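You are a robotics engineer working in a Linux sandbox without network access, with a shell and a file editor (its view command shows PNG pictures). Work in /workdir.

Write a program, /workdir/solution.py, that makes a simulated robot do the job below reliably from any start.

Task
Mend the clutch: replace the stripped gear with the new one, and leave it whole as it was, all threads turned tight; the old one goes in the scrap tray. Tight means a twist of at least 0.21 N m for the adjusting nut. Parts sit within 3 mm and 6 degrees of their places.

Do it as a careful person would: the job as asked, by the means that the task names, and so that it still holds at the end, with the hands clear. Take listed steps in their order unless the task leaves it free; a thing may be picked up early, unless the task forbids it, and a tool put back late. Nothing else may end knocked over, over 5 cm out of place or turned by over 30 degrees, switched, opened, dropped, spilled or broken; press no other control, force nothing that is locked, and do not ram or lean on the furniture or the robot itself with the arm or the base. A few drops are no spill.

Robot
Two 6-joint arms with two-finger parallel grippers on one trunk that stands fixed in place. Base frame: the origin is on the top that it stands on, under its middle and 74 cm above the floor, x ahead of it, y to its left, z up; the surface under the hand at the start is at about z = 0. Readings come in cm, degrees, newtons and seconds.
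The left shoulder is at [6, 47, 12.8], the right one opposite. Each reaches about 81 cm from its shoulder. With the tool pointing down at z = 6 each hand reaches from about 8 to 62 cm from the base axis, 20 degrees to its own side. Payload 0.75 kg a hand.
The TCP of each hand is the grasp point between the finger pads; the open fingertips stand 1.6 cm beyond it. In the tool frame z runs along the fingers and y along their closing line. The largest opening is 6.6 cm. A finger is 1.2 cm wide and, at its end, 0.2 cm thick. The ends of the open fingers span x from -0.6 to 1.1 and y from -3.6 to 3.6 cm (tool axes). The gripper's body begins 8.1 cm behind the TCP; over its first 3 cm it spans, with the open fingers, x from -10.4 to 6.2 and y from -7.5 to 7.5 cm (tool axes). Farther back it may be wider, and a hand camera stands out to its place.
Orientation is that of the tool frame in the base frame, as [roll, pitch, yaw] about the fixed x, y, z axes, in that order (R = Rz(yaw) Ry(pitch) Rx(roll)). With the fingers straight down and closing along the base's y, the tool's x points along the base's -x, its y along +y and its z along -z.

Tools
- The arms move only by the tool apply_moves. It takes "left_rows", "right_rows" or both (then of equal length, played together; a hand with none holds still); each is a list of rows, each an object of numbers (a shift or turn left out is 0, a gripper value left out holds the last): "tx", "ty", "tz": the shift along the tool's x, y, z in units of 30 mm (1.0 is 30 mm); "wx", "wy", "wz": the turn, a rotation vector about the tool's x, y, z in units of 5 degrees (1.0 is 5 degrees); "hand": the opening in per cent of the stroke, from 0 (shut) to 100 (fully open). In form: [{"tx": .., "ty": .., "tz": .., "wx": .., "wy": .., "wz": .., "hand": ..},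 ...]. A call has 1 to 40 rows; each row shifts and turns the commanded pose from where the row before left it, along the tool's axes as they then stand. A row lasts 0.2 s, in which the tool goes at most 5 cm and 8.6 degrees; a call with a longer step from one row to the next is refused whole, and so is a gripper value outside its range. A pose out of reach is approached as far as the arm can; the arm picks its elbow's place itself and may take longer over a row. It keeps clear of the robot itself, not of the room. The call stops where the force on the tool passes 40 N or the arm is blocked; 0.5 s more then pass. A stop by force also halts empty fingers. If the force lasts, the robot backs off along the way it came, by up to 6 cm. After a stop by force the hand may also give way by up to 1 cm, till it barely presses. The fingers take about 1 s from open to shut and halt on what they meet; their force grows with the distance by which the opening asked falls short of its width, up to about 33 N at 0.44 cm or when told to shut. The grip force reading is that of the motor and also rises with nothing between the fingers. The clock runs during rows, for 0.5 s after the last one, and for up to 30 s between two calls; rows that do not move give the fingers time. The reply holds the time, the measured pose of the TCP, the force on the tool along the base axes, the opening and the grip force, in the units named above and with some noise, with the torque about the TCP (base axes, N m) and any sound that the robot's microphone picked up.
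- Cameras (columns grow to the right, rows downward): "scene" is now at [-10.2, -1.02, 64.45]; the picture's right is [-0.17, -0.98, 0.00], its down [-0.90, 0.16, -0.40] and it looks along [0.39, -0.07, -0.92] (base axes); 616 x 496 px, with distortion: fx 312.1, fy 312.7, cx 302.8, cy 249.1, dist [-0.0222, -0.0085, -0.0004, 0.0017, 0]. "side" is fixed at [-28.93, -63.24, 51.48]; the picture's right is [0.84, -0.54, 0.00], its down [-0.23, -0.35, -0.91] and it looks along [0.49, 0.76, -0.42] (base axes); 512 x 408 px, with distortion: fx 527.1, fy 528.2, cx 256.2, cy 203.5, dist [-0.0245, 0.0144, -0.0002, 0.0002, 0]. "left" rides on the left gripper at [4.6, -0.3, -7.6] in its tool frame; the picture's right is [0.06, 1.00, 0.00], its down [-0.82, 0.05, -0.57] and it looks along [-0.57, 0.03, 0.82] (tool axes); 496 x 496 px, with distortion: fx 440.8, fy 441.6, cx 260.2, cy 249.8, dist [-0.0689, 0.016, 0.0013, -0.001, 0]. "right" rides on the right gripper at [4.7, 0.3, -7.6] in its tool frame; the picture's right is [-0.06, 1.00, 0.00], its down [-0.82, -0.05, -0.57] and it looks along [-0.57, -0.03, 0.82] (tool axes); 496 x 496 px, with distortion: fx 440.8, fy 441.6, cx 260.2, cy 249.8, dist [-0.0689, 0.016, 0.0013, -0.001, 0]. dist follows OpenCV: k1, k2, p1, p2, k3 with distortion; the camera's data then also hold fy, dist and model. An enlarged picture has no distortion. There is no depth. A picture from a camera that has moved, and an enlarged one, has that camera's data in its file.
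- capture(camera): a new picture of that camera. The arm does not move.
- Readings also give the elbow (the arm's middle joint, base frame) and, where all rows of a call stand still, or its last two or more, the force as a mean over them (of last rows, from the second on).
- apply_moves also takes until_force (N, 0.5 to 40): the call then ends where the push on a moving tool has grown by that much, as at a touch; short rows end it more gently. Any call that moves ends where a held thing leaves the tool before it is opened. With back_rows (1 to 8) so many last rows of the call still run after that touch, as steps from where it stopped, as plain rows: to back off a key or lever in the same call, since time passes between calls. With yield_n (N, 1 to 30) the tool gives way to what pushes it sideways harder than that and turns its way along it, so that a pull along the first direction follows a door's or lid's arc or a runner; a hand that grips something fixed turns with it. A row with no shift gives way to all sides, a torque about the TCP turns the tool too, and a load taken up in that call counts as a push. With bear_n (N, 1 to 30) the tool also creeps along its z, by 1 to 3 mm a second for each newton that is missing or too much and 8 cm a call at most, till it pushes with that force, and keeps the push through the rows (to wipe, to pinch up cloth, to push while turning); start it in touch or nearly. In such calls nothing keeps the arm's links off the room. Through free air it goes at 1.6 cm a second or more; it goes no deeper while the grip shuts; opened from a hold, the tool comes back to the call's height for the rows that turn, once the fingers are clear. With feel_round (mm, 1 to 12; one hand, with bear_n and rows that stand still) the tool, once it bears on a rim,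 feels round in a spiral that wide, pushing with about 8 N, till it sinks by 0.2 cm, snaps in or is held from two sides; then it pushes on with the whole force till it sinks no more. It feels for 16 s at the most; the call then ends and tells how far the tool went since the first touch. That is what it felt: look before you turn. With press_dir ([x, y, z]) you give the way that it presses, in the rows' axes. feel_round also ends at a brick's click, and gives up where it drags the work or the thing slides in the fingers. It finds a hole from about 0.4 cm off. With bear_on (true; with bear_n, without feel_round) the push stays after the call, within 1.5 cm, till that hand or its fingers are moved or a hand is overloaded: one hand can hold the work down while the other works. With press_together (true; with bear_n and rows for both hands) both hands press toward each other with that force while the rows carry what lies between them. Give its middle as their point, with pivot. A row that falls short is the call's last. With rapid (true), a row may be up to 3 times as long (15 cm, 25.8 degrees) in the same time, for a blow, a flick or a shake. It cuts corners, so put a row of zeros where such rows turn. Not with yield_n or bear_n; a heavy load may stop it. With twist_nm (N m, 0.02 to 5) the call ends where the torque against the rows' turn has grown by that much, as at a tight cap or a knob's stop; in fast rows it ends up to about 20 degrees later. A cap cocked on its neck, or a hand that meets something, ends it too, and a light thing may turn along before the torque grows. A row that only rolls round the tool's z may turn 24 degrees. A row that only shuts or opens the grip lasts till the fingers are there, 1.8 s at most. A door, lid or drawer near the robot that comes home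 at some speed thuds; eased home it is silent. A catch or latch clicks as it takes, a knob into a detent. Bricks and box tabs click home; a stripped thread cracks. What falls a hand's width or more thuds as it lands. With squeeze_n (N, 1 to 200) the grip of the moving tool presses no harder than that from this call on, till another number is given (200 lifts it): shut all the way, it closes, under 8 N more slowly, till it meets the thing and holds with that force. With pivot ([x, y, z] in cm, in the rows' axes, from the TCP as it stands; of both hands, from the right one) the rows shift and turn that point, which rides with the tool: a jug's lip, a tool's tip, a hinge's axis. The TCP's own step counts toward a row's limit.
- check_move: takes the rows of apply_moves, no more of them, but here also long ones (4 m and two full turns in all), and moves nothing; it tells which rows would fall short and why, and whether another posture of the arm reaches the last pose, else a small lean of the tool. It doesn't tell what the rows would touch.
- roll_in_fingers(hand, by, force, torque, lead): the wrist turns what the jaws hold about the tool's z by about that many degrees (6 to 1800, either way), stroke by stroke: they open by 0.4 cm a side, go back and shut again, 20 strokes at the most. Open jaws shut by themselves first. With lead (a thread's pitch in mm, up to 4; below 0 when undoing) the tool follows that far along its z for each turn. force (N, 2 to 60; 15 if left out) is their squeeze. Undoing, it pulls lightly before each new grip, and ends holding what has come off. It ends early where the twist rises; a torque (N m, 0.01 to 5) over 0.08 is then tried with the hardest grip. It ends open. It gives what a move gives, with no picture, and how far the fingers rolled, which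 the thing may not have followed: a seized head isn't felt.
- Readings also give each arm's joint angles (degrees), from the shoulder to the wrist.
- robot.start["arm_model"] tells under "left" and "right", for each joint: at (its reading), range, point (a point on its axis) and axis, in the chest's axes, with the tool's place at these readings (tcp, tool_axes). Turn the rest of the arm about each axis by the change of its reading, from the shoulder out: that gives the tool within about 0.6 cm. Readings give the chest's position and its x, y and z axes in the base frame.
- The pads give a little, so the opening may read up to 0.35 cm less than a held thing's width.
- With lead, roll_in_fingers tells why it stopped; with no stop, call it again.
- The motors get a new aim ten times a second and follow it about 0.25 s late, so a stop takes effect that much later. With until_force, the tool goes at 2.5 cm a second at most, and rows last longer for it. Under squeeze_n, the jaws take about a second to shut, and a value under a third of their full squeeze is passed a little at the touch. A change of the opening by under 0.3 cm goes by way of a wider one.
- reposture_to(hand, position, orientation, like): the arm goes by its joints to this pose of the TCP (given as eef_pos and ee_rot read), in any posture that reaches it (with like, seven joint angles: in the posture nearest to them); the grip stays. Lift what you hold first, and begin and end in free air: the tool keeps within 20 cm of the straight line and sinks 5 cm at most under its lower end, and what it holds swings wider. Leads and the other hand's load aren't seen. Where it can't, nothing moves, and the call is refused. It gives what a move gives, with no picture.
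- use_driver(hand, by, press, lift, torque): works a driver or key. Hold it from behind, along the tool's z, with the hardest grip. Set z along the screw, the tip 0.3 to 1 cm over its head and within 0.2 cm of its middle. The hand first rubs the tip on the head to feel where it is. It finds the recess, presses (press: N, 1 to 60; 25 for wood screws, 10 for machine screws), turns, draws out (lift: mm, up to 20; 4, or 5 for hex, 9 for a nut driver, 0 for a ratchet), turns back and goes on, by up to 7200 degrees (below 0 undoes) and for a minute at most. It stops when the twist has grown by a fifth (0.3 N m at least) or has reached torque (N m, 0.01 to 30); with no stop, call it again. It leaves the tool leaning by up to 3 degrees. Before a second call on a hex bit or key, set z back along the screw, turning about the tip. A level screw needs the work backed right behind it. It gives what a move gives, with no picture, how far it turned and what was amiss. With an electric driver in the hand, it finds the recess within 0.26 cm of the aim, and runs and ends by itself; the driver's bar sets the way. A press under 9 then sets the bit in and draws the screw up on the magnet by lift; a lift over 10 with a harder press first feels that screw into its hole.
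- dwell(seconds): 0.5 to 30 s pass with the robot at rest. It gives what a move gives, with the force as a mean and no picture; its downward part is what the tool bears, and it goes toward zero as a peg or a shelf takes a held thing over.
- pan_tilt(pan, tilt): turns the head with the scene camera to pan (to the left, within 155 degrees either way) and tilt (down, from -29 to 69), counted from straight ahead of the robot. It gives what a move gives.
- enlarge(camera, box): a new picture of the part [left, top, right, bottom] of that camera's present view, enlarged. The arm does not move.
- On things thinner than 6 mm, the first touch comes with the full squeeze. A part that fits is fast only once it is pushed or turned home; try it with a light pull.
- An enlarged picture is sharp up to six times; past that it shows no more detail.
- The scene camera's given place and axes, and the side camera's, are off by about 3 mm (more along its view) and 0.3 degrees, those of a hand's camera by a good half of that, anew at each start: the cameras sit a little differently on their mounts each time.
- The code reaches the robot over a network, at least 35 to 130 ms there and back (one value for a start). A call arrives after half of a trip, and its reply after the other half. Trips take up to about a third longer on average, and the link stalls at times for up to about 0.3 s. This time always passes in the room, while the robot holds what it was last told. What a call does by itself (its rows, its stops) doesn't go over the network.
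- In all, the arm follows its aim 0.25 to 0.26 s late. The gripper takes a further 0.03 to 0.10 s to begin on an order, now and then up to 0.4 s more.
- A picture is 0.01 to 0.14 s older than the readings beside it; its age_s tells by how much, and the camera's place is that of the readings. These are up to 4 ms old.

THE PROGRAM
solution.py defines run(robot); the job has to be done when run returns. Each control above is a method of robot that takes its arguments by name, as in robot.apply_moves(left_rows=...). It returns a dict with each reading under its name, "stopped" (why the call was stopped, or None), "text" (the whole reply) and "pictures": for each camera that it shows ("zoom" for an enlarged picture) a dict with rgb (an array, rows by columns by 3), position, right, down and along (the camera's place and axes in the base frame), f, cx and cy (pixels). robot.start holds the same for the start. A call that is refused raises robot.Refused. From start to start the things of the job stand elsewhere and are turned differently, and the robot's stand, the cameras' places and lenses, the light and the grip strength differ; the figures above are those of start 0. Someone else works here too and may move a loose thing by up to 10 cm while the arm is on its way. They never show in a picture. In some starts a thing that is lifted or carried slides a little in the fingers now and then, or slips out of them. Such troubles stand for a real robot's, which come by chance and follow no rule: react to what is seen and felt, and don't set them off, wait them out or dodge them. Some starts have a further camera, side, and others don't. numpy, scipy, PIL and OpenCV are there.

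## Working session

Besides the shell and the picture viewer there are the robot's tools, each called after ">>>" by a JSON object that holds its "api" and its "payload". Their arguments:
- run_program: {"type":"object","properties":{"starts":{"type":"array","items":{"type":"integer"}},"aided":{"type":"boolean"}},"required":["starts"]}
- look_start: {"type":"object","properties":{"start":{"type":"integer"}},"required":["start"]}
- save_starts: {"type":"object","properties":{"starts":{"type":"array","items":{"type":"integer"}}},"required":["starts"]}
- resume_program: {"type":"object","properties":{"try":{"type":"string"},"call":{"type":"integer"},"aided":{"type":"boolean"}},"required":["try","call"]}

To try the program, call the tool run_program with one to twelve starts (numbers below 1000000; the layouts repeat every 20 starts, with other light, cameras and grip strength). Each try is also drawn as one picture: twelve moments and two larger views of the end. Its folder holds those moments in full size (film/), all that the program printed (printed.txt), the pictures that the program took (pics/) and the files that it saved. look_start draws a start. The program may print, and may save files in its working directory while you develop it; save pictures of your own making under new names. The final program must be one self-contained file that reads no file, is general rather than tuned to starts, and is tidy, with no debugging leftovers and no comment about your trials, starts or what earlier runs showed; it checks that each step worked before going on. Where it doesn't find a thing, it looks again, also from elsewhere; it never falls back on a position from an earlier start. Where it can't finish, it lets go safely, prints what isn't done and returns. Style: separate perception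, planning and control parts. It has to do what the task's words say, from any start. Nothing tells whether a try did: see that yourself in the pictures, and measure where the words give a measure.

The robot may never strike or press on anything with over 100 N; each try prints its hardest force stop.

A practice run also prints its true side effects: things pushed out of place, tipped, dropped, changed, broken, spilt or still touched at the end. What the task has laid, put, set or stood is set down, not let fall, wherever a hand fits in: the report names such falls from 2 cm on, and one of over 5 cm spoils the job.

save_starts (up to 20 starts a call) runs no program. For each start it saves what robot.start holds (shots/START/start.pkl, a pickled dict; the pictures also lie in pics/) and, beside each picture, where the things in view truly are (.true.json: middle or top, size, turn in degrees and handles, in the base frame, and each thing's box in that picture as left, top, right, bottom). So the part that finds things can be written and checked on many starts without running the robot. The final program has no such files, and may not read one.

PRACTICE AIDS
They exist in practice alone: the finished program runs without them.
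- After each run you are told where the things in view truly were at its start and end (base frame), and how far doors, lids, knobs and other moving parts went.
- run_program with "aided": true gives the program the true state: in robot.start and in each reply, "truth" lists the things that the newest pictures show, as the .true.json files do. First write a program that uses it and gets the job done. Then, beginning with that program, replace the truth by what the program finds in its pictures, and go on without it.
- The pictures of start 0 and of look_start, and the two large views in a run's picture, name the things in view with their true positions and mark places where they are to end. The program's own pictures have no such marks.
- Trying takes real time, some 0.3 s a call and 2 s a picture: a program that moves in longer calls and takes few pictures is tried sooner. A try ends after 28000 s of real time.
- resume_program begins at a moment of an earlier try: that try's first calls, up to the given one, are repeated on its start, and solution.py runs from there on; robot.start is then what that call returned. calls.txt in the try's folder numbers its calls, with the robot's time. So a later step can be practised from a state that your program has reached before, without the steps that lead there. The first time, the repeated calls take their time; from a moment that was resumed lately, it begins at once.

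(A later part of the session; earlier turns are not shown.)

```bash
cd /workdir && cat src/00_head.py src/10_geometry.py src/20_view.py src/21_scene.py
```

```text
"""Mend the slipper clutch: swap the stripped gear for the new one.

Units are cm, degrees, newtons and seconds.  The file has five parts: geometry,
perception (what the pictures show), control (how the arms move), planning
(where things go and how they are taken) and the job itself.
"""
from collections import namedtuple
from dataclasses import dataclass

import cv2
import numpy as np
from scipy.ndimage import map_coordinates
from scipy.spatial.transform import Rotation

# =============================================================================
# Geometry
# =============================================================================

UP = np.array([0.0, 0.0, 1.0])


def unit(v):
    v = np.asarray(v, float)
    return v / np.maximum(np.linalg.norm(v, axis=-1, keepdims=True), 1e-9)


def length(v):
    return float(np.linalg.norm(v))


def turn(vector):
    """Rotation matrix of a rotation vector."""
    return cv2.Rodrigues(np.radians(np.asarray(vector, float)))[0]


def turn_of(matrix):
    """Rotation vector of a rotation matrix."""
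    return Rotation.from_matrix(matrix).as_rotvec(degrees=True)


def angle_between(a, b):
    return float(np.degrees(np.arccos(np.clip(unit(a) @ unit(b), -1, 1))))


def swing(a, b):
    """The smallest rotation that takes direction a to direction b."""
    return turn(unit(np.cross(a, b)) * angle_between(a, b))


def pointing_down(yaw):
    """Tool axes with the fingers down; at yaw 0 the hand camera looks ahead."""
    return turn(UP * yaw) @ np.diag([-1.0, 1.0, -1.0])


class Pose(namedtuple("Pose", "p R")):
    """A frame: its origin p and its axes, the columns of R."""

    def __matmul__(self, other):
        return Pose(self.p + self.R @ other.p, self.R @ other.R)

    def inverse(self):
        return Pose(-self.R.T @ self.p, self.R.T)

    def apply(self, points):
        return np.asarray(points, float) @ self.R.T + self.p

    def shifted(self, offset):
        return Pose(self.p + offset, self.R)

    def backed(self, distance):
        return self.shifted(-self.axis * distance)

    def toward(self, other, share):
        return Pose(self.p + (other.p - self.p) * share,
                    turn(turn_of(other.R @ self.R.T) * share) @ self.R)

    @property
    def axis(self):
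        return self.R[:, 2]


def upright(position, yaw=0.0):
    return Pose(np.asarray(position, float), turn(UP * yaw))


def level_grid(middle, reach, cell):
    """Points of a level rectangle that reaches that far in x and y from its middle."""
    x, y = (np.arange(-half, half + cell / 2, cell) for half in reach)
    return np.stack(np.meshgrid(x, y, [0.0], indexing="ij"), -1)[:, :, 0] + middle


class Chain:
    """Kinematics of one arm, as its motors read it."""

    JOINTS = [0, 1, 3, 4, 5, 6]

    def __init__(self, start, side):
        model = start["arm_model"][side]
        chest = np.array(start["chest position"], float)
        self.zero = np.array(model["at"])[self.JOINTS]
        self.limits = np.array(model["range"])[self.JOINTS]
        self.points = np.array(model["point"])[self.JOINTS] + chest
        self.axes = unit(np.array(model["axis"])[self.JOINTS])
        self.tool = Pose(np.array(model["tcp"]) + chest,
                         turn(turn_of(np.array(model["tool_axes"]).T)))

    def _frames(self, q):
        moved, axes, points = Pose(np.zeros(3), np.eye(3)), [], []
        for axis, point, angle in zip(self.axes, self.points, q - self.zero):
            axes.append(moved.R @ axis)
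            points.append(moved.apply(point))
            R = turn(axis * angle)
            moved = moved @ Pose(point - R @ point, R)
        return moved @ self.tool, np.array(axes), np.array(points)

    def forward(self, q):
        return self._frames(q)[0]

    def inverse(self, goal, seed):
        """Joint angles near seed that reach goal, or None."""
        q = np.array(seed, float)
        for _ in range(40):
            pose, axes, points = self._frames(q)
            error = np.r_[goal.p - pose.p, turn_of(goal.R @ pose.R.T)]
            if np.abs(error).max() < 1e-3:
                return q
            jacobian = np.vstack([np.radians(np.cross(axes, pose.p - points)).T, axes.T])
            step = np.linalg.lstsq(jacobian, error, rcond=1e-4)[0]
            q += step * min(1.0, 20.0 / np.abs(step).max())
        return None

    def within_limits(self, q, margin=2.0):
        return bool(np.all((q > self.limits[:, 0] + margin) & (q < self.limits[:, 1] - margin)))


# =============================================================================
# Perception
# =============================================================================

class View:
    """A picture and the place it was taken from."""

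    def __init__(self, picture):
        self.rgb = np.asarray(picture["rgb"], np.float32)
        axes = np.array([picture["right"], picture["down"], picture["along"]], float).T
        self.pose = Pose(np.array(picture["position"], float), turn(turn_of(axes)))
        self.focal = np.array([picture["f"], picture.get("fy", picture["f"])], float)
        self.middle = np.array([picture["cx"], picture["cy"]], float) - 0.5
        self.dist = np.array(picture.get("dist", np.zeros(5)), float)
        self.size = np.array(self.rgb.shape[1::-1])
        self._blurred = {}
        self.smooth = self.blurred(0.7)

    def blurred(self, blur):
        blur = round(float(blur), 1)
        if blur not in self._blurred:
            self._blurred[blur] = cv2.GaussianBlur(self.rgb, (0, 0), blur)
        return self._blurred[blur]

    def _distort(self, xy):
        k1, k2, p1, p2, k3 = self.dist
        x, y = xy[..., 0], xy[..., 1]
        r2 = np.minimum(x * x + y * y, 2.5)
        gain = 1 + r2 * (k1 + r2 * (k2 + r2 * k3))
        return np.stack([x * gain + 2 * p1 * x * y + p2 * (r2 + 2 * x * x),
                         y * gain + 2 * p2 * x * y + p1 * (r2 + 2 * y * y)], -1)

    def project(self, points, pose=None):
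        pose = pose or self.pose
        local = (np.asarray(points, float) - pose.p) @ pose.R
        xy = local[..., :2] / np.maximum(local[..., 2:], 0.5)
        return self._distort(xy) * self.focal + self.middle

    def rays(self, pixels):
        seen = (np.asarray(pixels, float) - self.middle) / self.focal
        xy = seen.copy()
        for _ in range(8):
            xy += seen - self._distort(xy)
        return unit(np.concatenate([xy, np.ones_like(xy[..., :1])], -1) @ self.pose.R.T)

    def at_height(self, pixels, z):
        """Where the pixels' rays meet the level plane at height z."""
        rays = self.rays(pixels)
        return self.pose.p + rays * (z - self.pose.p[2]) / np.minimum(rays[..., 2:], -1e-3)

    def scale(self, point):
        """Pixels per cm at a point."""
        return self.focal[0] / max((point - self.pose.p) @ self.pose.axis, 0.5)

    def shows(self, pixels, margin=2):
        return np.all((pixels > margin) & (pixels < self.size - 1 - margin), -1)


def sample(image, pixels):
    """Interpolated values of an image at pixels (column, row)."""
    where = [pixels[..., 1], pixels[..., 0]]
    if image.ndim == 2:
        return map_coordinates(image, where, order=1, mode="nearest")
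    return np.stack([sample(image[..., k], pixels) for k in range(image.shape[2])], -1)


def edge_profiles(image, pixels, normals, reach):
    """Offsets along the normals, and the image's slope at each of them."""
    offsets = np.arange(-reach, reach + 0.01, 0.5)
    steps = np.r_[-reach - 1, -reach - 0.5, offsets, offsets[-1] + 0.5, offsets[-1] + 1]
    values = sample(image, pixels[:, None] + normals[:, None] * steps[:, None])
    return offsets, (values[:, 4:] - values[:, :-4]) / 2


def strongest(offsets, slopes):
    """Place and strength of the highest peak in each profile."""
    inner = slopes[:, 1:-1]
    peaks = np.where((inner >= slopes[:, :-2]) & (inner >= slopes[:, 2:]), inner, 0)
    best = peaks.argmax(1)
    a, b, c = (slopes[np.arange(len(best)), best + k] for k in range(3))
    between = np.clip((c - a) / np.maximum(2 * (2 * b - a - c), 1e-9), -1, 1)
    return offsets[best + 1] + 0.5 * between, peaks.max(1)


def normals_of(pixels, ahead):
    """Unit normals, to the left in the picture, of an outline running toward ahead."""
    along = unit(ahead - pixels)
    return np.stack([along[..., 1], -along[..., 0]], -1)


def solve(residuals, x, prior_mean, prior_info, rounds=4):
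    """Robust least squares with a Gaussian prior; gives the fit and its information."""
    x = np.array(x, float)
    info = prior_info
    for _ in range(rounds):
        r = residuals(x)
        jacobian = np.stack([(residuals(x + 1e-3 * e) - r) / 1e-3 for e in np.eye(len(x))], 1)
        step = np.zeros(len(x))
        for _ in range(4):
            left = r + jacobian @ step
            spread = max(1.5, 1.5 * np.median(np.abs(left))) if len(left) else 1.0
            weighted = jacobian.T / (1 + (left / spread) ** 2)
            info = weighted @ jacobian + prior_info
            step = -np.linalg.solve(info, weighted @ r + prior_info @ (x - prior_mean))
        x += step
        if np.abs(step).max() < 0.02:
            break
    return x, info


# ---- colours, and the large things on the table ---------------------------------

# Colours as (middle, half range) of ln(R/G), ln(G/B) and ln(G).
RED = np.array([[1.2, 0.2, 4.2], [0.75, 0.4, 2.0]])
REDDISH = np.array([[1.05, 0.15, 4.5], [0.95, 0.35, 2.0]])
YELLOW = np.array([[0.08, 1.4, 5.1], [0.14, 0.75, 1.0]])
BRASS = np.array([[0.22, 1.25, 5.0], [0.2, 0.65, 1.0]])
BROWN = np.array([[0.37, 0.38, 4.9], [0.12, 0.2, 0.9]])
GREY = np.array([[0.0, 0.03, 5.1], [0.11, 0.14, 0.8]])
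WHITE = np.array([[0.01, 0.04, 5.4], [0.1, 0.13, 0.7]])
BLACK = np.array([[0.0, 0.02, 3.6], [0.2, 0.25, 1.1]])
BLUE = np.array([[-0.33, -0.2, 4.8], [0.24, 0.19, 1.0]])


def likeness(rgb, colour):
    """From 0 to 1: how well these pixels match a colour."""
    r, g, b = np.moveaxis(np.log(rgb + 12), -1, 0)
    apart = sum(((value - middle) / half) ** 2
                for value, middle, half in zip((r - g, g - b, g), *colour))
    return 1 / (1 + apart * apart * apart)


# A rectangle on the table: its sides, the height at which its outline shows, how far it may
# be turned, its colour, and the contrast with its surroundings at which it counts as found.
Slab = namedtuple("Slab", "name sides z turned colour contrast")
STAND = Slab("gearbox stand", np.array([10.0, 15.0]), 1.0, 90, BLUE, 0.35)
BOARD = Slab("peg board", np.array([18.0, 18.0]), 0.8, 45, WHITE, 0.62)
TRAY = Slab("scrap tray", np.array([11.0, 13.0]), 2.4, 90, RED, 0.55)
LEAFLET = Slab("leaflet's lower edge", np.array([6.0, 43.0]), 0.0, 30, WHITE, 0.25)


def find_slab(view, slab, cell=0.25):
    """The pose of a slab on the table, or None.  What is black may hide part of it."""
    grid = level_grid([24, 0, slab.z], (30, 45), cell)
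    pixels = view.project(grid)
    rgb = sample(view.smooth, pixels)
    known = (view.shows(pixels) * (1 - likeness(rgb, BLACK))).astype(np.float32)
    layers = np.dstack([known * likeness(rgb, slab.colour), known]).astype(np.float32)
    reach = int(length(slab.sides / 2 + 1.5) / cell)
    offsets = np.moveaxis(np.mgrid[-reach:reach + 1, -reach:reach + 1], 0, -1) * cell

    def share(mask):
        sums = cv2.filter2D(layers, -1, mask / mask.sum(), borderType=cv2.BORDER_CONSTANT)
        unknown = np.maximum(0.55 - sums[..., 1], 0)
        return (sums[..., 0] + unknown / 2) / (sums[..., 1] + unknown)

    def best_at(yaw):
        beyond = (np.abs(offsets @ turn(UP * yaw)[:2, :2]) - slab.sides / 2).max(-1)
        inside = np.clip(0.5 - beyond / cell, 0, 1)
        contrast = share(inside * (1 + (beyond > -1.5))) - share((1 - inside) * (beyond < 1.5))
        return contrast.max(), yaw, contrast.argmax()

    _, rough, _ = max(map(best_at, range(-slab.turned, slab.turned, 5)))
    contrast, yaw, index = max(map(best_at, range(rough - 3, rough + 4)))
    return upright(grid.reshape(-1, 3)[index] * [1, 1, 0], yaw) if contrast > slab.contrast else None
```

```bash
cd /workdir && cat src/22_stand.py src/24_parts.py
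```

```text
# ---- the stand and the fingers: the marks that the arms are calibrated on ----

STAND_SCREWS = np.array([[x, y, 1.52] for x in (-4.0, 4.0) for y in (-6.5, 6.5)])
SCREW_RADIUS = 0.29
SHAFT_TOP = 12.2
NUT_TOP = 12.5


def circle(count):
    angles = (np.arange(count) + 0.5) * 2 * np.pi / count
    return np.stack([np.cos(angles), np.sin(angles), 0 * angles], 1)


def fit_spot(view, image, centre, radius, pixel):
    """Middle of a round level mark that is darker in image than its ground, or None."""
    rim = view.project(centre + radius * circle(32)) - view.project(centre)
    reach, normals = np.linalg.norm(rim, axis=1), unit(rim)
    design = np.c_[normals, reach]
    pixel, size = np.array(pixel, float), 1.0
    shares = np.linspace(0.6, 1.45, 35)
    for _ in range(4):
        values = sample(image, pixel + rim[:, None] * (shares * size)[:, None])
        slope = np.maximum(np.gradient(values, axis=1), 0) ** 2 + 1e-12
        found = (slope @ shares) / slope.sum(1) * size * reach
        x, _ = solve(lambda x: (design @ x - found) / 0.2, [0, 0, size],
                     np.array([0, 0, 1.0]), np.diag([0.1, 0.1, 10.0]), rounds=1)
        pixel, size = pixel + x[:2], x[2]
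    rise = values[:, -4:].mean(1) - values[:, :4].mean(1)
    scatter = np.percentile(np.abs(design @ x - found), 85)
    clear = np.percentile(rise, 10) > max(6.0, 0.3 * np.median(rise))
    if clear and 0.8 < size < 1.25 and scatter < 0.3 + 0.05 * reach.mean() \
            and view.shows(pixel, 1.5 * reach.max()):
        return pixel
    return None


def spot_response(image, radius):
    """How much darker than all of its surroundings a spot of that radius is."""
    core = cv2.GaussianBlur(image, (0, 0), 0.45 * radius)
    ground = cv2.GaussianBlur(image, (0, 0), 0.25 * radius)
    around = [np.roll(ground, np.rint(1.7 * radius * d[:2]).astype(int), (0, 1)) for d in circle(8)]
    return np.min(around, 0) - core


def peak_near(response, pixel, reach):
    low = np.clip(np.rint(pixel - reach).astype(int), 0, np.array(response.shape[::-1]) - 1)
    high = np.maximum(np.rint(pixel + reach).astype(int) + 1, low + 1)
    window = response[low[1]:high[1], low[0]:high[0]]
    return low + np.array(np.unravel_index(window.argmax(), window.shape)[::-1], float)


def see_screws(view, stand, shift=(0.0, 0.0), sweep=0):
    """(point, pixel) pairs of the stand's corner screws, sought within sweep pixels."""
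    image = view.smooth[..., 2] - view.smooth[..., 0]
    points = stand.apply(STAND_SCREWS)
    pixels = view.project(points) + shift
    response = spot_response(image, SCREW_RADIUS * view.scale(stand.p))
    if sweep:
        near = cv2.dilate(np.maximum(response, 0), np.ones((17, 17), np.uint8))
        steps = np.mgrid[-sweep:sweep + 1:2, -sweep:sweep + 1:2].reshape(2, -1).T
        votes = sample(near, pixels + steps[:, None]).sum(1)
        pixels = pixels + steps[votes > 0.98 * votes.max()].mean(0) if votes.max() > 0 else pixels
    marks = [(point, fit_spot(view, image, point, SCREW_RADIUS, peak_near(response, pixel, 11)))
             for point, pixel in zip(points, pixels) if view.shows(pixel)]
    return [mark for mark in marks if mark[1] is not None]


def see_stand(view, stand):
    """Where the stand is now, judged by its screws; or None."""
    def moved(x):
        return stand @ upright([x[0], x[1], 0], x[2])

    for sweep, least in ((0, 2), (40, 3)):
        marks = see_screws(view, stand, sweep=sweep)
        if len(marks) < least:
            continue
        points, pixels = map(np.array, zip(*marks))
        points = stand.inverse().apply(points)

        def residuals(x):
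            return (view.project(moved(x).apply(points)) - pixels).ravel()

        x, _ = solve(residuals, np.zeros(3), np.zeros(3), np.eye(3) * 1e-3)
        if np.abs(residuals(x)).max() < 2.0:
            return moved(x)
    return None


def see_nut_bore(view, stand, reach):
    """The (point, pixel) pair of the bore of the nut on the shaft, as a list of one or none."""
    top = stand.p + UP * NUT_TOP
    radius = 0.42 * view.scale(top)
    image = view.smooth[..., 0] - view.smooth[..., 1]
    pixel = peak_near(spot_response(image, radius), view.project(top), reach)
    pixel = fit_spot(view, image, top, 0.42, pixel)
    return [] if pixel is None else [(top, pixel)]


TIP_Z = 1.57
TIP = np.array([0.3, 0.0, TIP_Z])


def finger_outline(width):
    """Points on the edges of both fingertips, in tool axes, and points just ahead of them."""
    y = width / 2 - 0.016
    edges = [([0.79, y + 0.23, TIP_Z], [0.181, 0.51, -1], np.linspace(0.15, 1.5, 10), -1),
             ([0.79, y, TIP_Z], [-0.977, 0, 0], np.linspace(0.2, 0.8, 8), 1),
             ([-0.187, y, TIP_Z], [-0.368, 0.104, -1], np.linspace(0.15, 2.0, 10), 1)]
    points, ahead = [], []
    for side in (-1, 1):
        for origin, way, spans, sense in edges:
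            points.append((origin + np.outer(spans, way)) * [1, side, 1])
            ahead.append((origin + np.outer(spans - 0.01 * sense * side, way)) * [1, side, 1])
    return np.vstack(points), np.vstack(ahead)


def see_mount_offset(view, mount, width):
    """How far a hand camera sits from its given place, judged by the open fingers; or None."""
    points, ahead = finger_outline(width)
    grey = view.smooth.mean(2)
    offset = np.zeros(3)
    for reach in (26, 8, 3):
        pixels = view.project(points - offset, mount)
        normals = normals_of(pixels, view.project(ahead - offset, mount))
        found, strength = strongest(*edge_profiles(grey, pixels, normals, reach))
        goal = (pixels * normals).sum(1) + found

        def residuals(x):
            return ((view.project(points - x, mount) * normals).sum(1) - goal)[strength > 6] / 0.4

        offset, _ = solve(residuals, offset, np.zeros(3), np.eye(3) / 0.3 ** 2)
    return offset if np.sum(np.abs(residuals(offset)) < 2.5) > 0.7 * len(points) else None


# ---- the round parts ------------------------------------------------------------

# A circular edge of a part: its radius and height, the way (radial, axial) that leads off
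# the face beside it, that face's colour and width, whether the colour ends at the edge,
# the arc of the circle that can be seen (0 faces the camera) and its weight in the fit.
Edge = namedtuple("Edge", "radius z way colour width ends arc weight knurl", defaults=[0.0])
OUTWARD, INWARD, OVER, UNDER = (1, 0), (-1, 0), (0.9, 0.4), (0.8, -0.6)
PROBES = np.array([[-2.5], [-1], [1], [2.5]])
ROUND, NEAR, FAR = (0, 360), (-55, 55), (75, 285)


@dataclass(frozen=True, eq=False)
class Part:
    """A part's frame is at its foot.  It is taken with the fingertips grip_z above that."""
    name: str
    radius: float
    height: float
    grip_width: float
    grip_z: float
    edges: tuple


def gear(name, colour, teeth_weight):
    return Part(name, 2.9, 1.4, 5.8, 0.35, (
        Edge(0.63, 1.4, OUTWARD, BRASS, 0.16, True, ROUND, 1.0),
        Edge(0.65, 1.4, INWARD, colour, 1.0, True, ROUND, 0.5),
        Edge(1.93, 1.4, OUTWARD, colour, 1.0, False, (-100, 100), 0.5),
        Edge(2.71, 1.14, OUTWARD, colour, 0.7, False, ROUND, teeth_weight)))


OLD_GEAR = gear("stripped gear", BLACK, 0.6)
NEW_GEAR = gear("new gear", WHITE, 2.0)
DISC = Part("friction disc", 2.3, 0.5, 4.6, 0.05, (
    Edge(2.28, 0.5, OUTWARD, BROWN, 1.6, True, ROUND, 2.0),
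    Edge(0.5, 0.5, INWARD, BROWN, 1.6, False, ROUND, 1.0)))
PLATE = Part("pressure plate", 2.3, 1.2, 2.8, 0.55, (
    Edge(2.3, 0.32, OUTWARD, GREY, 0.6, False, ROUND, 1.5),
    Edge(1.05, 1.2, OUTWARD, GREY, 0.6, False, ROUND, 1.0),
    Edge(0.44, 1.2, INWARD, GREY, 0.6, False, ROUND, 1.0)))
SPRING = Part("spring", 0.75, 2.0, 1.5, 0.6, (
    Edge(0.74, 2.0, OVER, YELLOW, 0.24, True, FAR, 1.5),
    Edge(0.75, 0.06, UNDER, YELLOW, 0.24, True, NEAR, 1.0),
    Edge(0.52, 2.0, INWARD, YELLOW, 0.24, False, ROUND, 0.7)))
NUT = Part("adjusting nut", 1.4, 1.4, 2.8, 0.4, (
    Edge(1.345, 1.4, OUTWARD, RED, 0.8, False, ROUND, 2.0, knurl=0.025),
    Edge(1.36, 0.3, UNDER, REDDISH, 0.4, True, NEAR, 0.7, knurl=0.02),
    Edge(0.44, 1.4, INWARD, RED, 0.8, False, ROUND, 1.5)))


def match(view, part, places, axes, blur, count=41):
    """How well the part explains the picture at each of these places, with these axes.

    The right colours alone score 1; sharp edges in the right places add about as much.
    """
    image = view.blurred(blur)
    gap = 1.1 * blur / view.scale(places.mean(0))
    sideways = unit(np.cross(axes, view.pose.p - places))
    frames = np.stack([np.cross(sideways, axes), sideways, axes + 0 * places], 1)
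    total = 0.0
    for edge in part.edges:
        angles = np.radians(np.linspace(*edge.arc, count, endpoint=edge.arc != ROUND))
        steps = np.maximum(gap * PROBES + edge.knurl * np.sign(PROBES), -edge.width / 2)
        radii, heights = edge.radius + steps * edge.way[0], edge.z + steps * edge.way[1]
        probes = np.stack([radii * np.cos(angles), radii * np.sin(angles), heights + 0 * angles], -1)
        pixels = view.project(places[:, None] + probes.reshape(-1, 3) @ frames).astype(np.float32)
        face, on, off, beyond = np.split(cv2.remap(image, pixels, None, cv2.INTER_LINEAR), 4, 1)
        contrast = np.log1p(((on - off) ** 2).sum(-1) / 80)
        worth = 1 + 2 * contrast / (3 + contrast)
        if not edge.way[1]:
            worth -= 0.15 * np.log1p((np.gradient(face, axis=1) ** 2).sum(-1) / 80)
        if edge.ends:
            worth *= 1 - 0.5 * likeness(beyond, edge.colour)
        shown = view.shows(pixels[:, -count:])
        total += edge.weight * (shown * likeness(face, edge.colour) * worth).mean(1)
    return total / sum(edge.weight for edge in part.edges)


Fit = namedtuple("Fit", "score pose")


def fit_part(view, part, guess, shift, rise, tilt, seed=0):
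    """The part's best pose near a guess that may be off by about shift, rise and tilt."""
    random = np.random.default_rng(seed)
    spread = np.array([shift, shift, rise, np.radians(tilt), np.radians(tilt)]) + 1e-4

    def poses(x):
        axes = unit(guess.axis + x[:, 3:] @ guess.R[:, :2].T)
        return guess.apply(x[:, :3]) + (guess.axis - axes) * 0.8 * part.height, axes

    mean, cov = np.zeros(5), np.diag(spread ** 2)
    widest = max(np.clip(0.5 * shift, 0.03, 0.15) * view.scale(guess.p), 1.0)
    for number, blur in enumerate(np.r_[np.geomspace(widest, 1.0, 9), [1.0] * 3]):
        x = random.multivariate_normal(mean, cov, 200 if number else 700)
        scores = match(view, part, *poses(x), blur) - 0.003 * ((x / spread) ** 2).sum(1)
        best = x[np.argsort(-scores)[:20]]
        step = best.mean(0) - mean
        mean, cov = mean + step, 1.3 * np.cov(best.T) + 0.5 * np.outer(step, step)
    place, axis = poses(mean[None])
    return Fit(float(match(view, part, place, axis, 1.0, 97)[0]), Pose(place[0], swing(UP, axis[0])))


def see_part(view, part, guess):
    """The part's pose near a guess, or None.  Height and tilt change only on clear evidence."""
    fits = [(fit_part(view, part, guess, *spread), handicap) for spread, handicap in (
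        ((0.15, 0.01, 0.1), 0.0), ((0.15, 0.2, 3.0), 0.07), ((0.4, 0.4, 12.0), 0.1))]
    best, _ = max(fits, key=lambda pair: pair[0].score - pair[1])
    return best.pose if best.score > (1.0 if part is OLD_GEAR else 1.2) else None


def spot_part(view, part, places):
    """The likeliest of these places for the part to lie at."""
    places = places[view.shows(view.project(places), 5)]
    if not len(places):
        return Fit(0.0, None)
    blur = max(0.1 * view.scale(places.mean(0)), 1.0)
    scores = np.concatenate([match(view, part, some, UP, blur, 19)
                             for some in np.array_split(places, len(places) // 3000 + 1)])
    return fit_part(view, part, upright(places[scores.argmax()]), 0.2, 0.01, 0.1)
```

```bash
cd /workdir && cat src/30_calib.py src/32_arm.py src/34_plan.py
```

```text
# =============================================================================
# Control
# =============================================================================

class Trouble(Exception):
    """A step that could not be done."""


class Setback(Trouble):
    """A step that went wrong but can be begun again."""


class Calibration:
    """Kalman filter for the gap between where an arm reads and where it is.

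    Its state: six joint offsets, a shift of the arm's foot, and the shift and
    turn of the hand camera on its mount.
    """

    SPREAD = np.array([2.0, 1.0, 1.0, 4.0, 1.5, 2.0, 0.9, 0.7, 0.3, 0.2, 0.2, 0.2, 0.15, 0.15, 0.15])
    DRIFT = np.array([0.02, 0.03, 0.03, 0.08, 0.06, 0.1, 0.01, 0.01, 0.01, 0, 0, 0, 0, 0, 0])

    def __init__(self, chain, mount):
        self.chain, self.given_mount = chain, mount
        self.x = np.zeros(15)
        self.cov = np.diag(self.SPREAD ** 2)

    def tool(self, q, x=None):
        x = self.x if x is None else x
        return self.chain.forward(q + x[:6]).shifted(x[6:9])

    def mount(self, x=None):
        x = self.x if x is None else x
        return Pose(self.given_mount.p + x[9:12], turn(x[12:]) @ self.given_mount.R)

    def joints(self, tool, seed):
        q = self.chain.inverse(tool.shifted(-self.x[6:9]), seed + self.x[:6])
        return None if q is None else q - self.x[:6]

    def set_mount_offset(self, offset):
        self.x[9:12] = offset
        self.cov[9:12], self.cov[:, 9:12] = 0, 0
        self.cov[9:12, 9:12] = np.eye(3) * 0.01 ** 2

    def update(self, view, marks, loosen=1.0):
        """Take in (point, pixel) marks seen by the hand camera; False if they don't fit."""
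        points, pixels = map(np.array, zip(*marks))
        prior = np.linalg.inv(self.cov + np.diag((self.DRIFT * loosen) ** 2))

        def residuals(x):
            camera = self.tool(view.q, x) @ self.mount(x)
            return (view.project(points, camera) - pixels).ravel() / 0.25

        x, info = solve(residuals, self.x, self.x, prior, rounds=8)
        if np.abs(residuals(x)).max() > 5 or (x - self.x) @ prior @ (x - self.x) > 60:
            return False
        self.x, self.cov = x, np.linalg.inv(info)
        return True


OPEN_WIDTH = 6.6
TRAVEL_HEIGHT = 16.0


class Arm:
    """One arm, moved in true coordinates.

    Friction lets each joint trail its aim by anything within a band.  The arm
    learns the edges of these bands and aims that much beyond where it wants to be.
    """

    def __init__(self, robot, side):
        self.robot, self.side = robot, side
        self.chain = Chain(robot.start, side)
        self._read(robot.start)
        self.aim, self.home = self.q.copy(), self.q.copy()
        self.holding = False
        self.band = np.array([[-0.15, -1.8, -0.55, -0.1, -0.2, -0.15],
                              [0.15, 0.4, 0.3, 0.1, 0.2, 0.15]])
        self.roll_sense = np.sign(self.chain.axes[5] @ self.chain.tool.axis)
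        camera = View(robot.start["pictures"][side]).pose
        self.cal = Calibration(self.chain, self.chain.forward(self.q).inverse() @ camera)

    def _read(self, reply):
        self.reply = reply
        value = lambda name: reply[f"{self.side}_{name}"]
        angles = np.array(value("joint angles"), float)[Chain.JOINTS]
        axes = Rotation.from_euler("xyz", value("ee_rot"), degrees=True).as_matrix()
        finer = self.chain.inverse(Pose(np.array(value("eef_pos"), float), axes), angles)
        self.q = angles if finer is None else finer
        self.width, self.squeeze = value("width"), value("finger_force")
        self.force, self.torque = np.array(value("ft_force")), np.array(value("torque"))

    @property
    def pose(self):
        return self.cal.tool(self.q)

    def look(self):
        view = View(self.robot.capture(camera=self.side)["pictures"][self.side])
        q = self.chain.inverse(view.pose @ self.cal.given_mount.inverse(), self.q)
        view.q = self.q = self.q if q is None else q
        self.place_view(view)
        return view

    def place_view(self, view):
        view.pose = self.cal.tool(view.q) @ self.cal.mount()

    def _send(self, rows, **options):
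        self._read(self.robot.apply_moves(**{f"{self.side}_rows": rows}, **options))
        return self.reply["stopped"]

    def _play(self, aims, **options):
        """Lead the aim through these joint angles; tells why it was stopped, if it was."""
        rows, at = [], self.chain.forward(self.aim)
        for aim in aims:
            goal = self.chain.forward(aim)
            step = at.inverse() @ goal
            for left in range(int(max(length(step.p) / 4.8, length(turn_of(step.R)) / 8.3)) + 1, 0, -1):
                before, at = at, at.toward(goal, 1 / left)
                step = before.inverse() @ at
                values = np.r_[step.p / 3, turn_of(step.R) / 5].tolist()
                rows.append(dict(zip(("tx", "ty", "tz", "wx", "wy", "wz"), values)))
        for k in range(0, len(rows), 40):
            stopped = self._send(rows[k:k + 40], **options)
            if stopped:
                break
        self.aim = self.q.copy() if stopped else aims[-1]
        if self.holding and self.width < 0.5:
            raise Setback("it slipped out of the fingers")
        return stopped

    def posture(self, goal):
        """Joint angles that reach the goal with some room to spare, or None."""
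        q = self.cal.joints(goal, self.home)
        if q is not None:
            q[5] = (q[5] + 180) % 360 - 180
        return q if q is not None and self.chain.within_limits(q) else None

    def trace(self, goals, step):
        """Joint angles along straight legs through the goals, easing into each; or None."""
        path, q, start = [], self.q, self.pose
        for goal in goals:
            reach = length(goal.p - start.p)
            count = int(max(reach / step, length(turn_of(goal.R @ start.R.T)) / 7)) + 1
            shares = np.arange(1.0, count + 1)
            if reach / count > 0.6:
                shares = np.r_[0.3, shares[:-1], count - 0.4, count - 0.1, count]
            for share in shares / count:
                q = self.cal.joints(start.toward(goal, share), q)
                if q is None or not self.chain.within_limits(q, 0.0):
                    return None
                path.append(q)
            start = goal
        return path

    def _follow(self, path, band, free):
        """Lead the joints along a path.  In free air the band is learnt from the miss."""
        aims, way, last = [], np.zeros(6), self.q
        for q in path:
            moves = np.abs(q - last) > 0.03
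            way, last = np.where(moves, np.sign(q - last), way), np.where(moves, q, last)
            aims.append(q + np.select([way < 0, way > 0], band, band.mean(0)))
        stopped = self._play(aims + [aims[-1]] * 2 + [path[-1] + band.mean(0)])
        if free and not stopped:
            short = 0.4 * np.clip(path[-1] - self.q, -1, 1)
            band += short * np.where([way < 0, way > 0], 1.0, 0.3 * (way != 0))
            band[1] = np.maximum(band[1], band[0] + 0.1)
        return stopped

    def glide(self, *goals, step=2.2, free=True):
        """Move through the goals in one go."""
        path = self.trace(goals, step)
        if path is None:
            raise Trouble(f"the {self.side} hand cannot reach {np.round(goals[-1].p)}")
        return self._follow(path, self.band, free)

    def nudge(self, shift, point=TIP, free=True):
        """Shift a point of the tool a little, by the light wrist joints and, for height, the shoulder."""
        joints = np.eye(6)[[1, 3, 4]]
        here = self.pose.apply(point)
        effects = np.stack([self.cal.tool(self.q + joint).apply(point) - here for joint in joints], 1)
        change = np.linalg.solve(effects, shift) @ joints
        count = int(length(shift) / 0.25) + 1
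        return self._follow(self.q + np.outer(np.arange(1, count + 1) / count, change), self.band, free)

    def travel(self, goal):
        """Go to the goal; unless it is close by, over the top of everything on the table."""
        start = self.pose
        if length((goal.p - start.p)[:2]) < 2.5 and length(turn_of(goal.R @ start.R.T)) < 20:
            return self.glide(goal)
        tops = [pose.shifted(UP * max(TRAVEL_HEIGHT - pose.p[2], 0)) for pose in (start, goal)]
        end = self.posture(goal)
        halfway = self.cal.tool(self.q if end is None else (self.q + end) / 2)
        return self.glide(tops[0], Pose((tops[0].p + tops[1].p) / 2, halfway.R), tops[1], goal)

    def settle(self, goal, across, along, point=TIP, free=True, tries=8):
        """Correct until a point of the tool is where the goal has it, sideways and in height."""
        for _ in range(tries):
            miss = goal.apply(point) - self.pose.apply(point)
            if length(miss[:2]) > 0.3 or abs(miss[2]) > 0.6 or length(turn_of(goal.R @ self.pose.R.T)) > 1.6:
                self.glide(goal, step=1.0, free=free)
            elif length(miss[:2]) > across or abs(miss[2]) > along:
                self.nudge(miss * [1, 1, abs(miss[2]) > along], point, free)
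            else:
                return True
        return False

    def roll(self, by, rate=20.0, **options):
        """Turn about the tool's own axis; positive is clockwise as seen from the wrist."""
        count = int(abs(by) / rate) + 1
        lag = self.aim[5] - self.q[5]
        stopped = self._send([{"wz": by / count / 5}] * count, **options)
        self.aim[5] = self.q[5] + lag if stopped else self.aim[5] + by * self.roll_sense
        return stopped

    def open(self, width=OPEN_WIDTH):
        self.holding = False
        self._send([{"hand": float(np.clip(100 * width / OPEN_WIDTH, 0, 100))}])

    def shut(self, width):
        """Close the fingers on something of about this width."""
        self._send([{"hand": 0.0}, {}, {}], squeeze_n=200.0)
        if not -0.65 < self.width - width < 0.25:
            raise Setback(f"the fingers closed to {self.width} cm")
        self.holding = True


# =============================================================================
# Planning
# =============================================================================

HUB_TOP = 6.0
TRAY_FLOOR = 0.4


def outside(excess):
    """Signed distance from a box, given how far points lie beyond each of its faces."""
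    return np.linalg.norm(np.maximum(excess, 0), axis=-1) + np.minimum(excess.max(-1), 0)


class Prism(namedtuple("Prism", "pose half rounding top")):
    """A solid whose footprint is a rectangle, widened all round by rounding."""

    def gap(self, points):
        local = (points - self.pose.p) @ self.pose.R[:, :2]
        return outside(np.abs(local) - self.half) - self.rounding

    def distance(self, points):
        return outside(np.stack([self.gap(points), points[..., 2] - self.top], -1))


def post(place, radius, top):
    return Prism(upright(place), np.zeros(2), radius, top)


class Site:
    """What is known of the things on the table."""

    def __init__(self, stand, tray, board, leaflet):
        self.stand, self.tray, self.board, self.leaflet = stand, tray, board, leaflet
        self.stack = [OLD_GEAR, DISC, PLATE, SPRING, NUT]
        self.loose = {}

    def seat(self, part):
        """The part's place on the shaft."""
        below = self.stack[:self.stack.index(part)] if part in self.stack else self.stack
        return self.stand.p + UP * (HUB_TOP + sum(other.height for other in below))

    def supports(self):
        found = [Prism(self.stand, STAND.sides / 2, 0, 1.4), Prism(self.tray, TRAY.sides / 2, 0, TRAY_FLOOR)]
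        if self.board:
            found.append(Prism(self.board, BOARD.sides / 2, 0, BOARD.z))
            found += [post(self.board.apply([x, y, 0]), 1.1, 1.7) for x in (-4.2, 4.5) for y in (-4.6, 4.3)]
        return found

    def obstacles(self, part):
        """All that the hand must keep off while it deals with this part."""
        found = [post([0, 0, 0], 5.5, 9.0), post([-1, 0, 0], 3.5, 60.0),
                 post([4, 47, 0], 12.0, 15.0), post([4, -47, 0], 12.0, 15.0),
                 Prism(self.stand @ upright([0, -1.2, 0]), [0.7, 1.7], 1.8, HUB_TOP),
                 post(self.stand.p, 0.4, SHAFT_TOP)]
        found += [post(self.stand.p, other.radius, self.seat(other)[2] + other.height)
                  for other in self.stack if other is not part]
        found += [post(pose.p, other.radius, pose.p[2] + other.height)
                  for other, pose in self.loose.items() if other is not part]
        for way in ([1, 0], [-1, 0], [0, 1], [0, -1]):
            wall = self.tray @ upright(np.r_[way * (TRAY.sides / 2 - 0.3), 0])
            found.append(Prism(wall, (1 - np.abs(way)) * (TRAY.sides / 2 - 0.3), 0.3, 2.8))
        if self.leaflet:
            sheet = self.leaflet @ Pose(np.array([-3.2, 0, 0]), turn([0, 30, 0])) @ upright([15, 0, 0])
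            found.append(Prism(sheet, [15, 22], 0, 26.5))
        return found

    def on_ground(self, points):
        """The points, raised or lowered onto whatever bears a part there."""
        tops = [support.top * (support.gap(points) < 0) for support in self.supports()]
        return np.concatenate([points[..., :2], np.max(tops, 0)[..., None]], -1)

    def places_near(self, middle, reach):
        """Places at which a loose part might lie."""
        places = self.on_ground(level_grid(middle, (reach, reach), 0.25).reshape(-1, 3))
        if self.leaflet:
            local = self.leaflet.inverse().apply(places)
            places = places[(local[:, 0] < -3.5) | (np.abs(local[:, 1]) > 23 + 0.5 * local[:, 0])]
        return places

    def in_tray(self, pose):
        return bool(np.all(np.abs(self.tray.inverse().apply(pose.p)) < np.r_[TRAY.sides / 2 - 2.5, 1.2]))

    def free_spot(self, part):
        """Level ground with room all round, near the stand on its left."""
        spots = self.on_ground(level_grid([20, 21, 0], (15, 15), 0.5).reshape(-1, 3))
        room = np.min([np.abs(support.gap(spots)) for support in self.supports()]
                      + [obstacle.gap(spots) - 1.5 - 0.1 * min(obstacle.top, 25)
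                         for obstacle in self.obstacles(part)], 0) - max(part.radius, 1.5)
        return spots[np.argmax(20 * np.minimum(room, 1.7) - np.linalg.norm(spots - self.stand.p, axis=1))]


def gripper_points(width):
    """Points on the gripper, in tool axes."""
    def block(x, y, z):
        spans = [np.linspace(low, high, int(abs(high - low) / 0.9) + 2) for low, high in (x, y)]
        return np.stack(np.meshgrid(*spans, z), -1).reshape(-1, 3)

    finger = np.vstack([block((-0.2 - 0.48 * up, 0.8 + 0.23 * up),
                              (width / 2 + 0.1 * up, width / 2 + 0.25 + 0.5 * min(up, 6)), [TIP_Z - up])
                        for up in (0, 0.7, 1.5, 2.5, 3.5, 5, 6.5)])
    return np.vstack([finger, finger * [1, -1, 1],
                      block((-2.2, 2.2), (-7.6, 7.6), [-7.3, -10]),
                      block((3.6, 6.6), (-1.5, 1.5), [-7.2, -10]),
                      block((-11.9, -4), (-2, 2), [-10, -14.4]),
                      block((-3.5, 3.5), (-3.5, 3.5), [-13, -17, -21])])


def opening_for(part):
    return min(part.grip_width + 1.3, OPEN_WIDTH)


def choose(arm, site, part, options):
    """Of (cost, tool pose) options, the cheapest that the arm reaches with the gripper clear."""
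    points = gripper_points(opening_for(part))
    wanted = np.clip(0.25 * (TIP_Z - points[:, 2]), 0, 1.5)
    solids = site.supports() + site.obstacles(part)
    ranked = []
    for cost, tool in options:
        swept = np.stack([tool.backed(distance).apply(points) for distance in (0, 3)])
        room = np.min([solid.distance(swept) for solid in solids] + [swept[..., 2]], (0, 1))
        if room.min() > -0.5:
            ranked.append((cost + 4 * max((wanted - room).max(), 0.1), tool))
    for _, tool in sorted(ranked, key=lambda pair: pair[0]):
        above = tool.shifted(UP * (TRAVEL_HEIGHT - tool.p[2]))
        if all(arm.posture(pose) is not None for pose in (tool, tool.backed(5), above)):
            return tool
    return None


YAWS = range(-180, 180, 15)


def plan_grasp(arm, site, part, pose):
    """A tool pose that takes the part square on, or leaning if it lies askew; or None."""
    pinch = pose.apply([0, 0, part.grip_z + 0.3])
    options = []
    for yaw in YAWS:
        down = pointing_down(yaw)
        closing = unit(down[:, 1] - pose.axis * (down[:, 1] @ pose.axis))
        square = np.stack([np.cross(pose.axis, closing), closing, -pose.axis], 1)
        askew = np.degrees(np.arctan2(-square[2, 0], -square[2, 2]))
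        for lean in {0, 8 * round(askew / 16), 8 * round(askew / 13)}:
            R = square @ turn([0, lean, 0])
            if angle_between(R[:, 2], -UP) < 50:
                cost = abs(yaw) / 180 + abs(lean) / 20 + angle_between(R[:, 2], -UP) / 60
                options.append((cost, Pose(pinch - R @ (TIP - 0.3 * UP), R)))
    return choose(arm, site, part, options)


def tool_for(R, held, place):
    """The tool pose nearest to R that stands the held part upright at a place."""
    R = swing(R @ held.axis, UP) @ R
    return Pose(place - R @ held.p, R)


def plan_release(arm, site, part, held, place):
    tool = choose(arm, site, part, [(abs(yaw) / 180, tool_for(pointing_down(yaw), held, place)) for yaw in YAWS])
    if tool is None:
        raise Trouble(f"there is no way to put the {part.name} at {np.round(place)}")
    return tool
```

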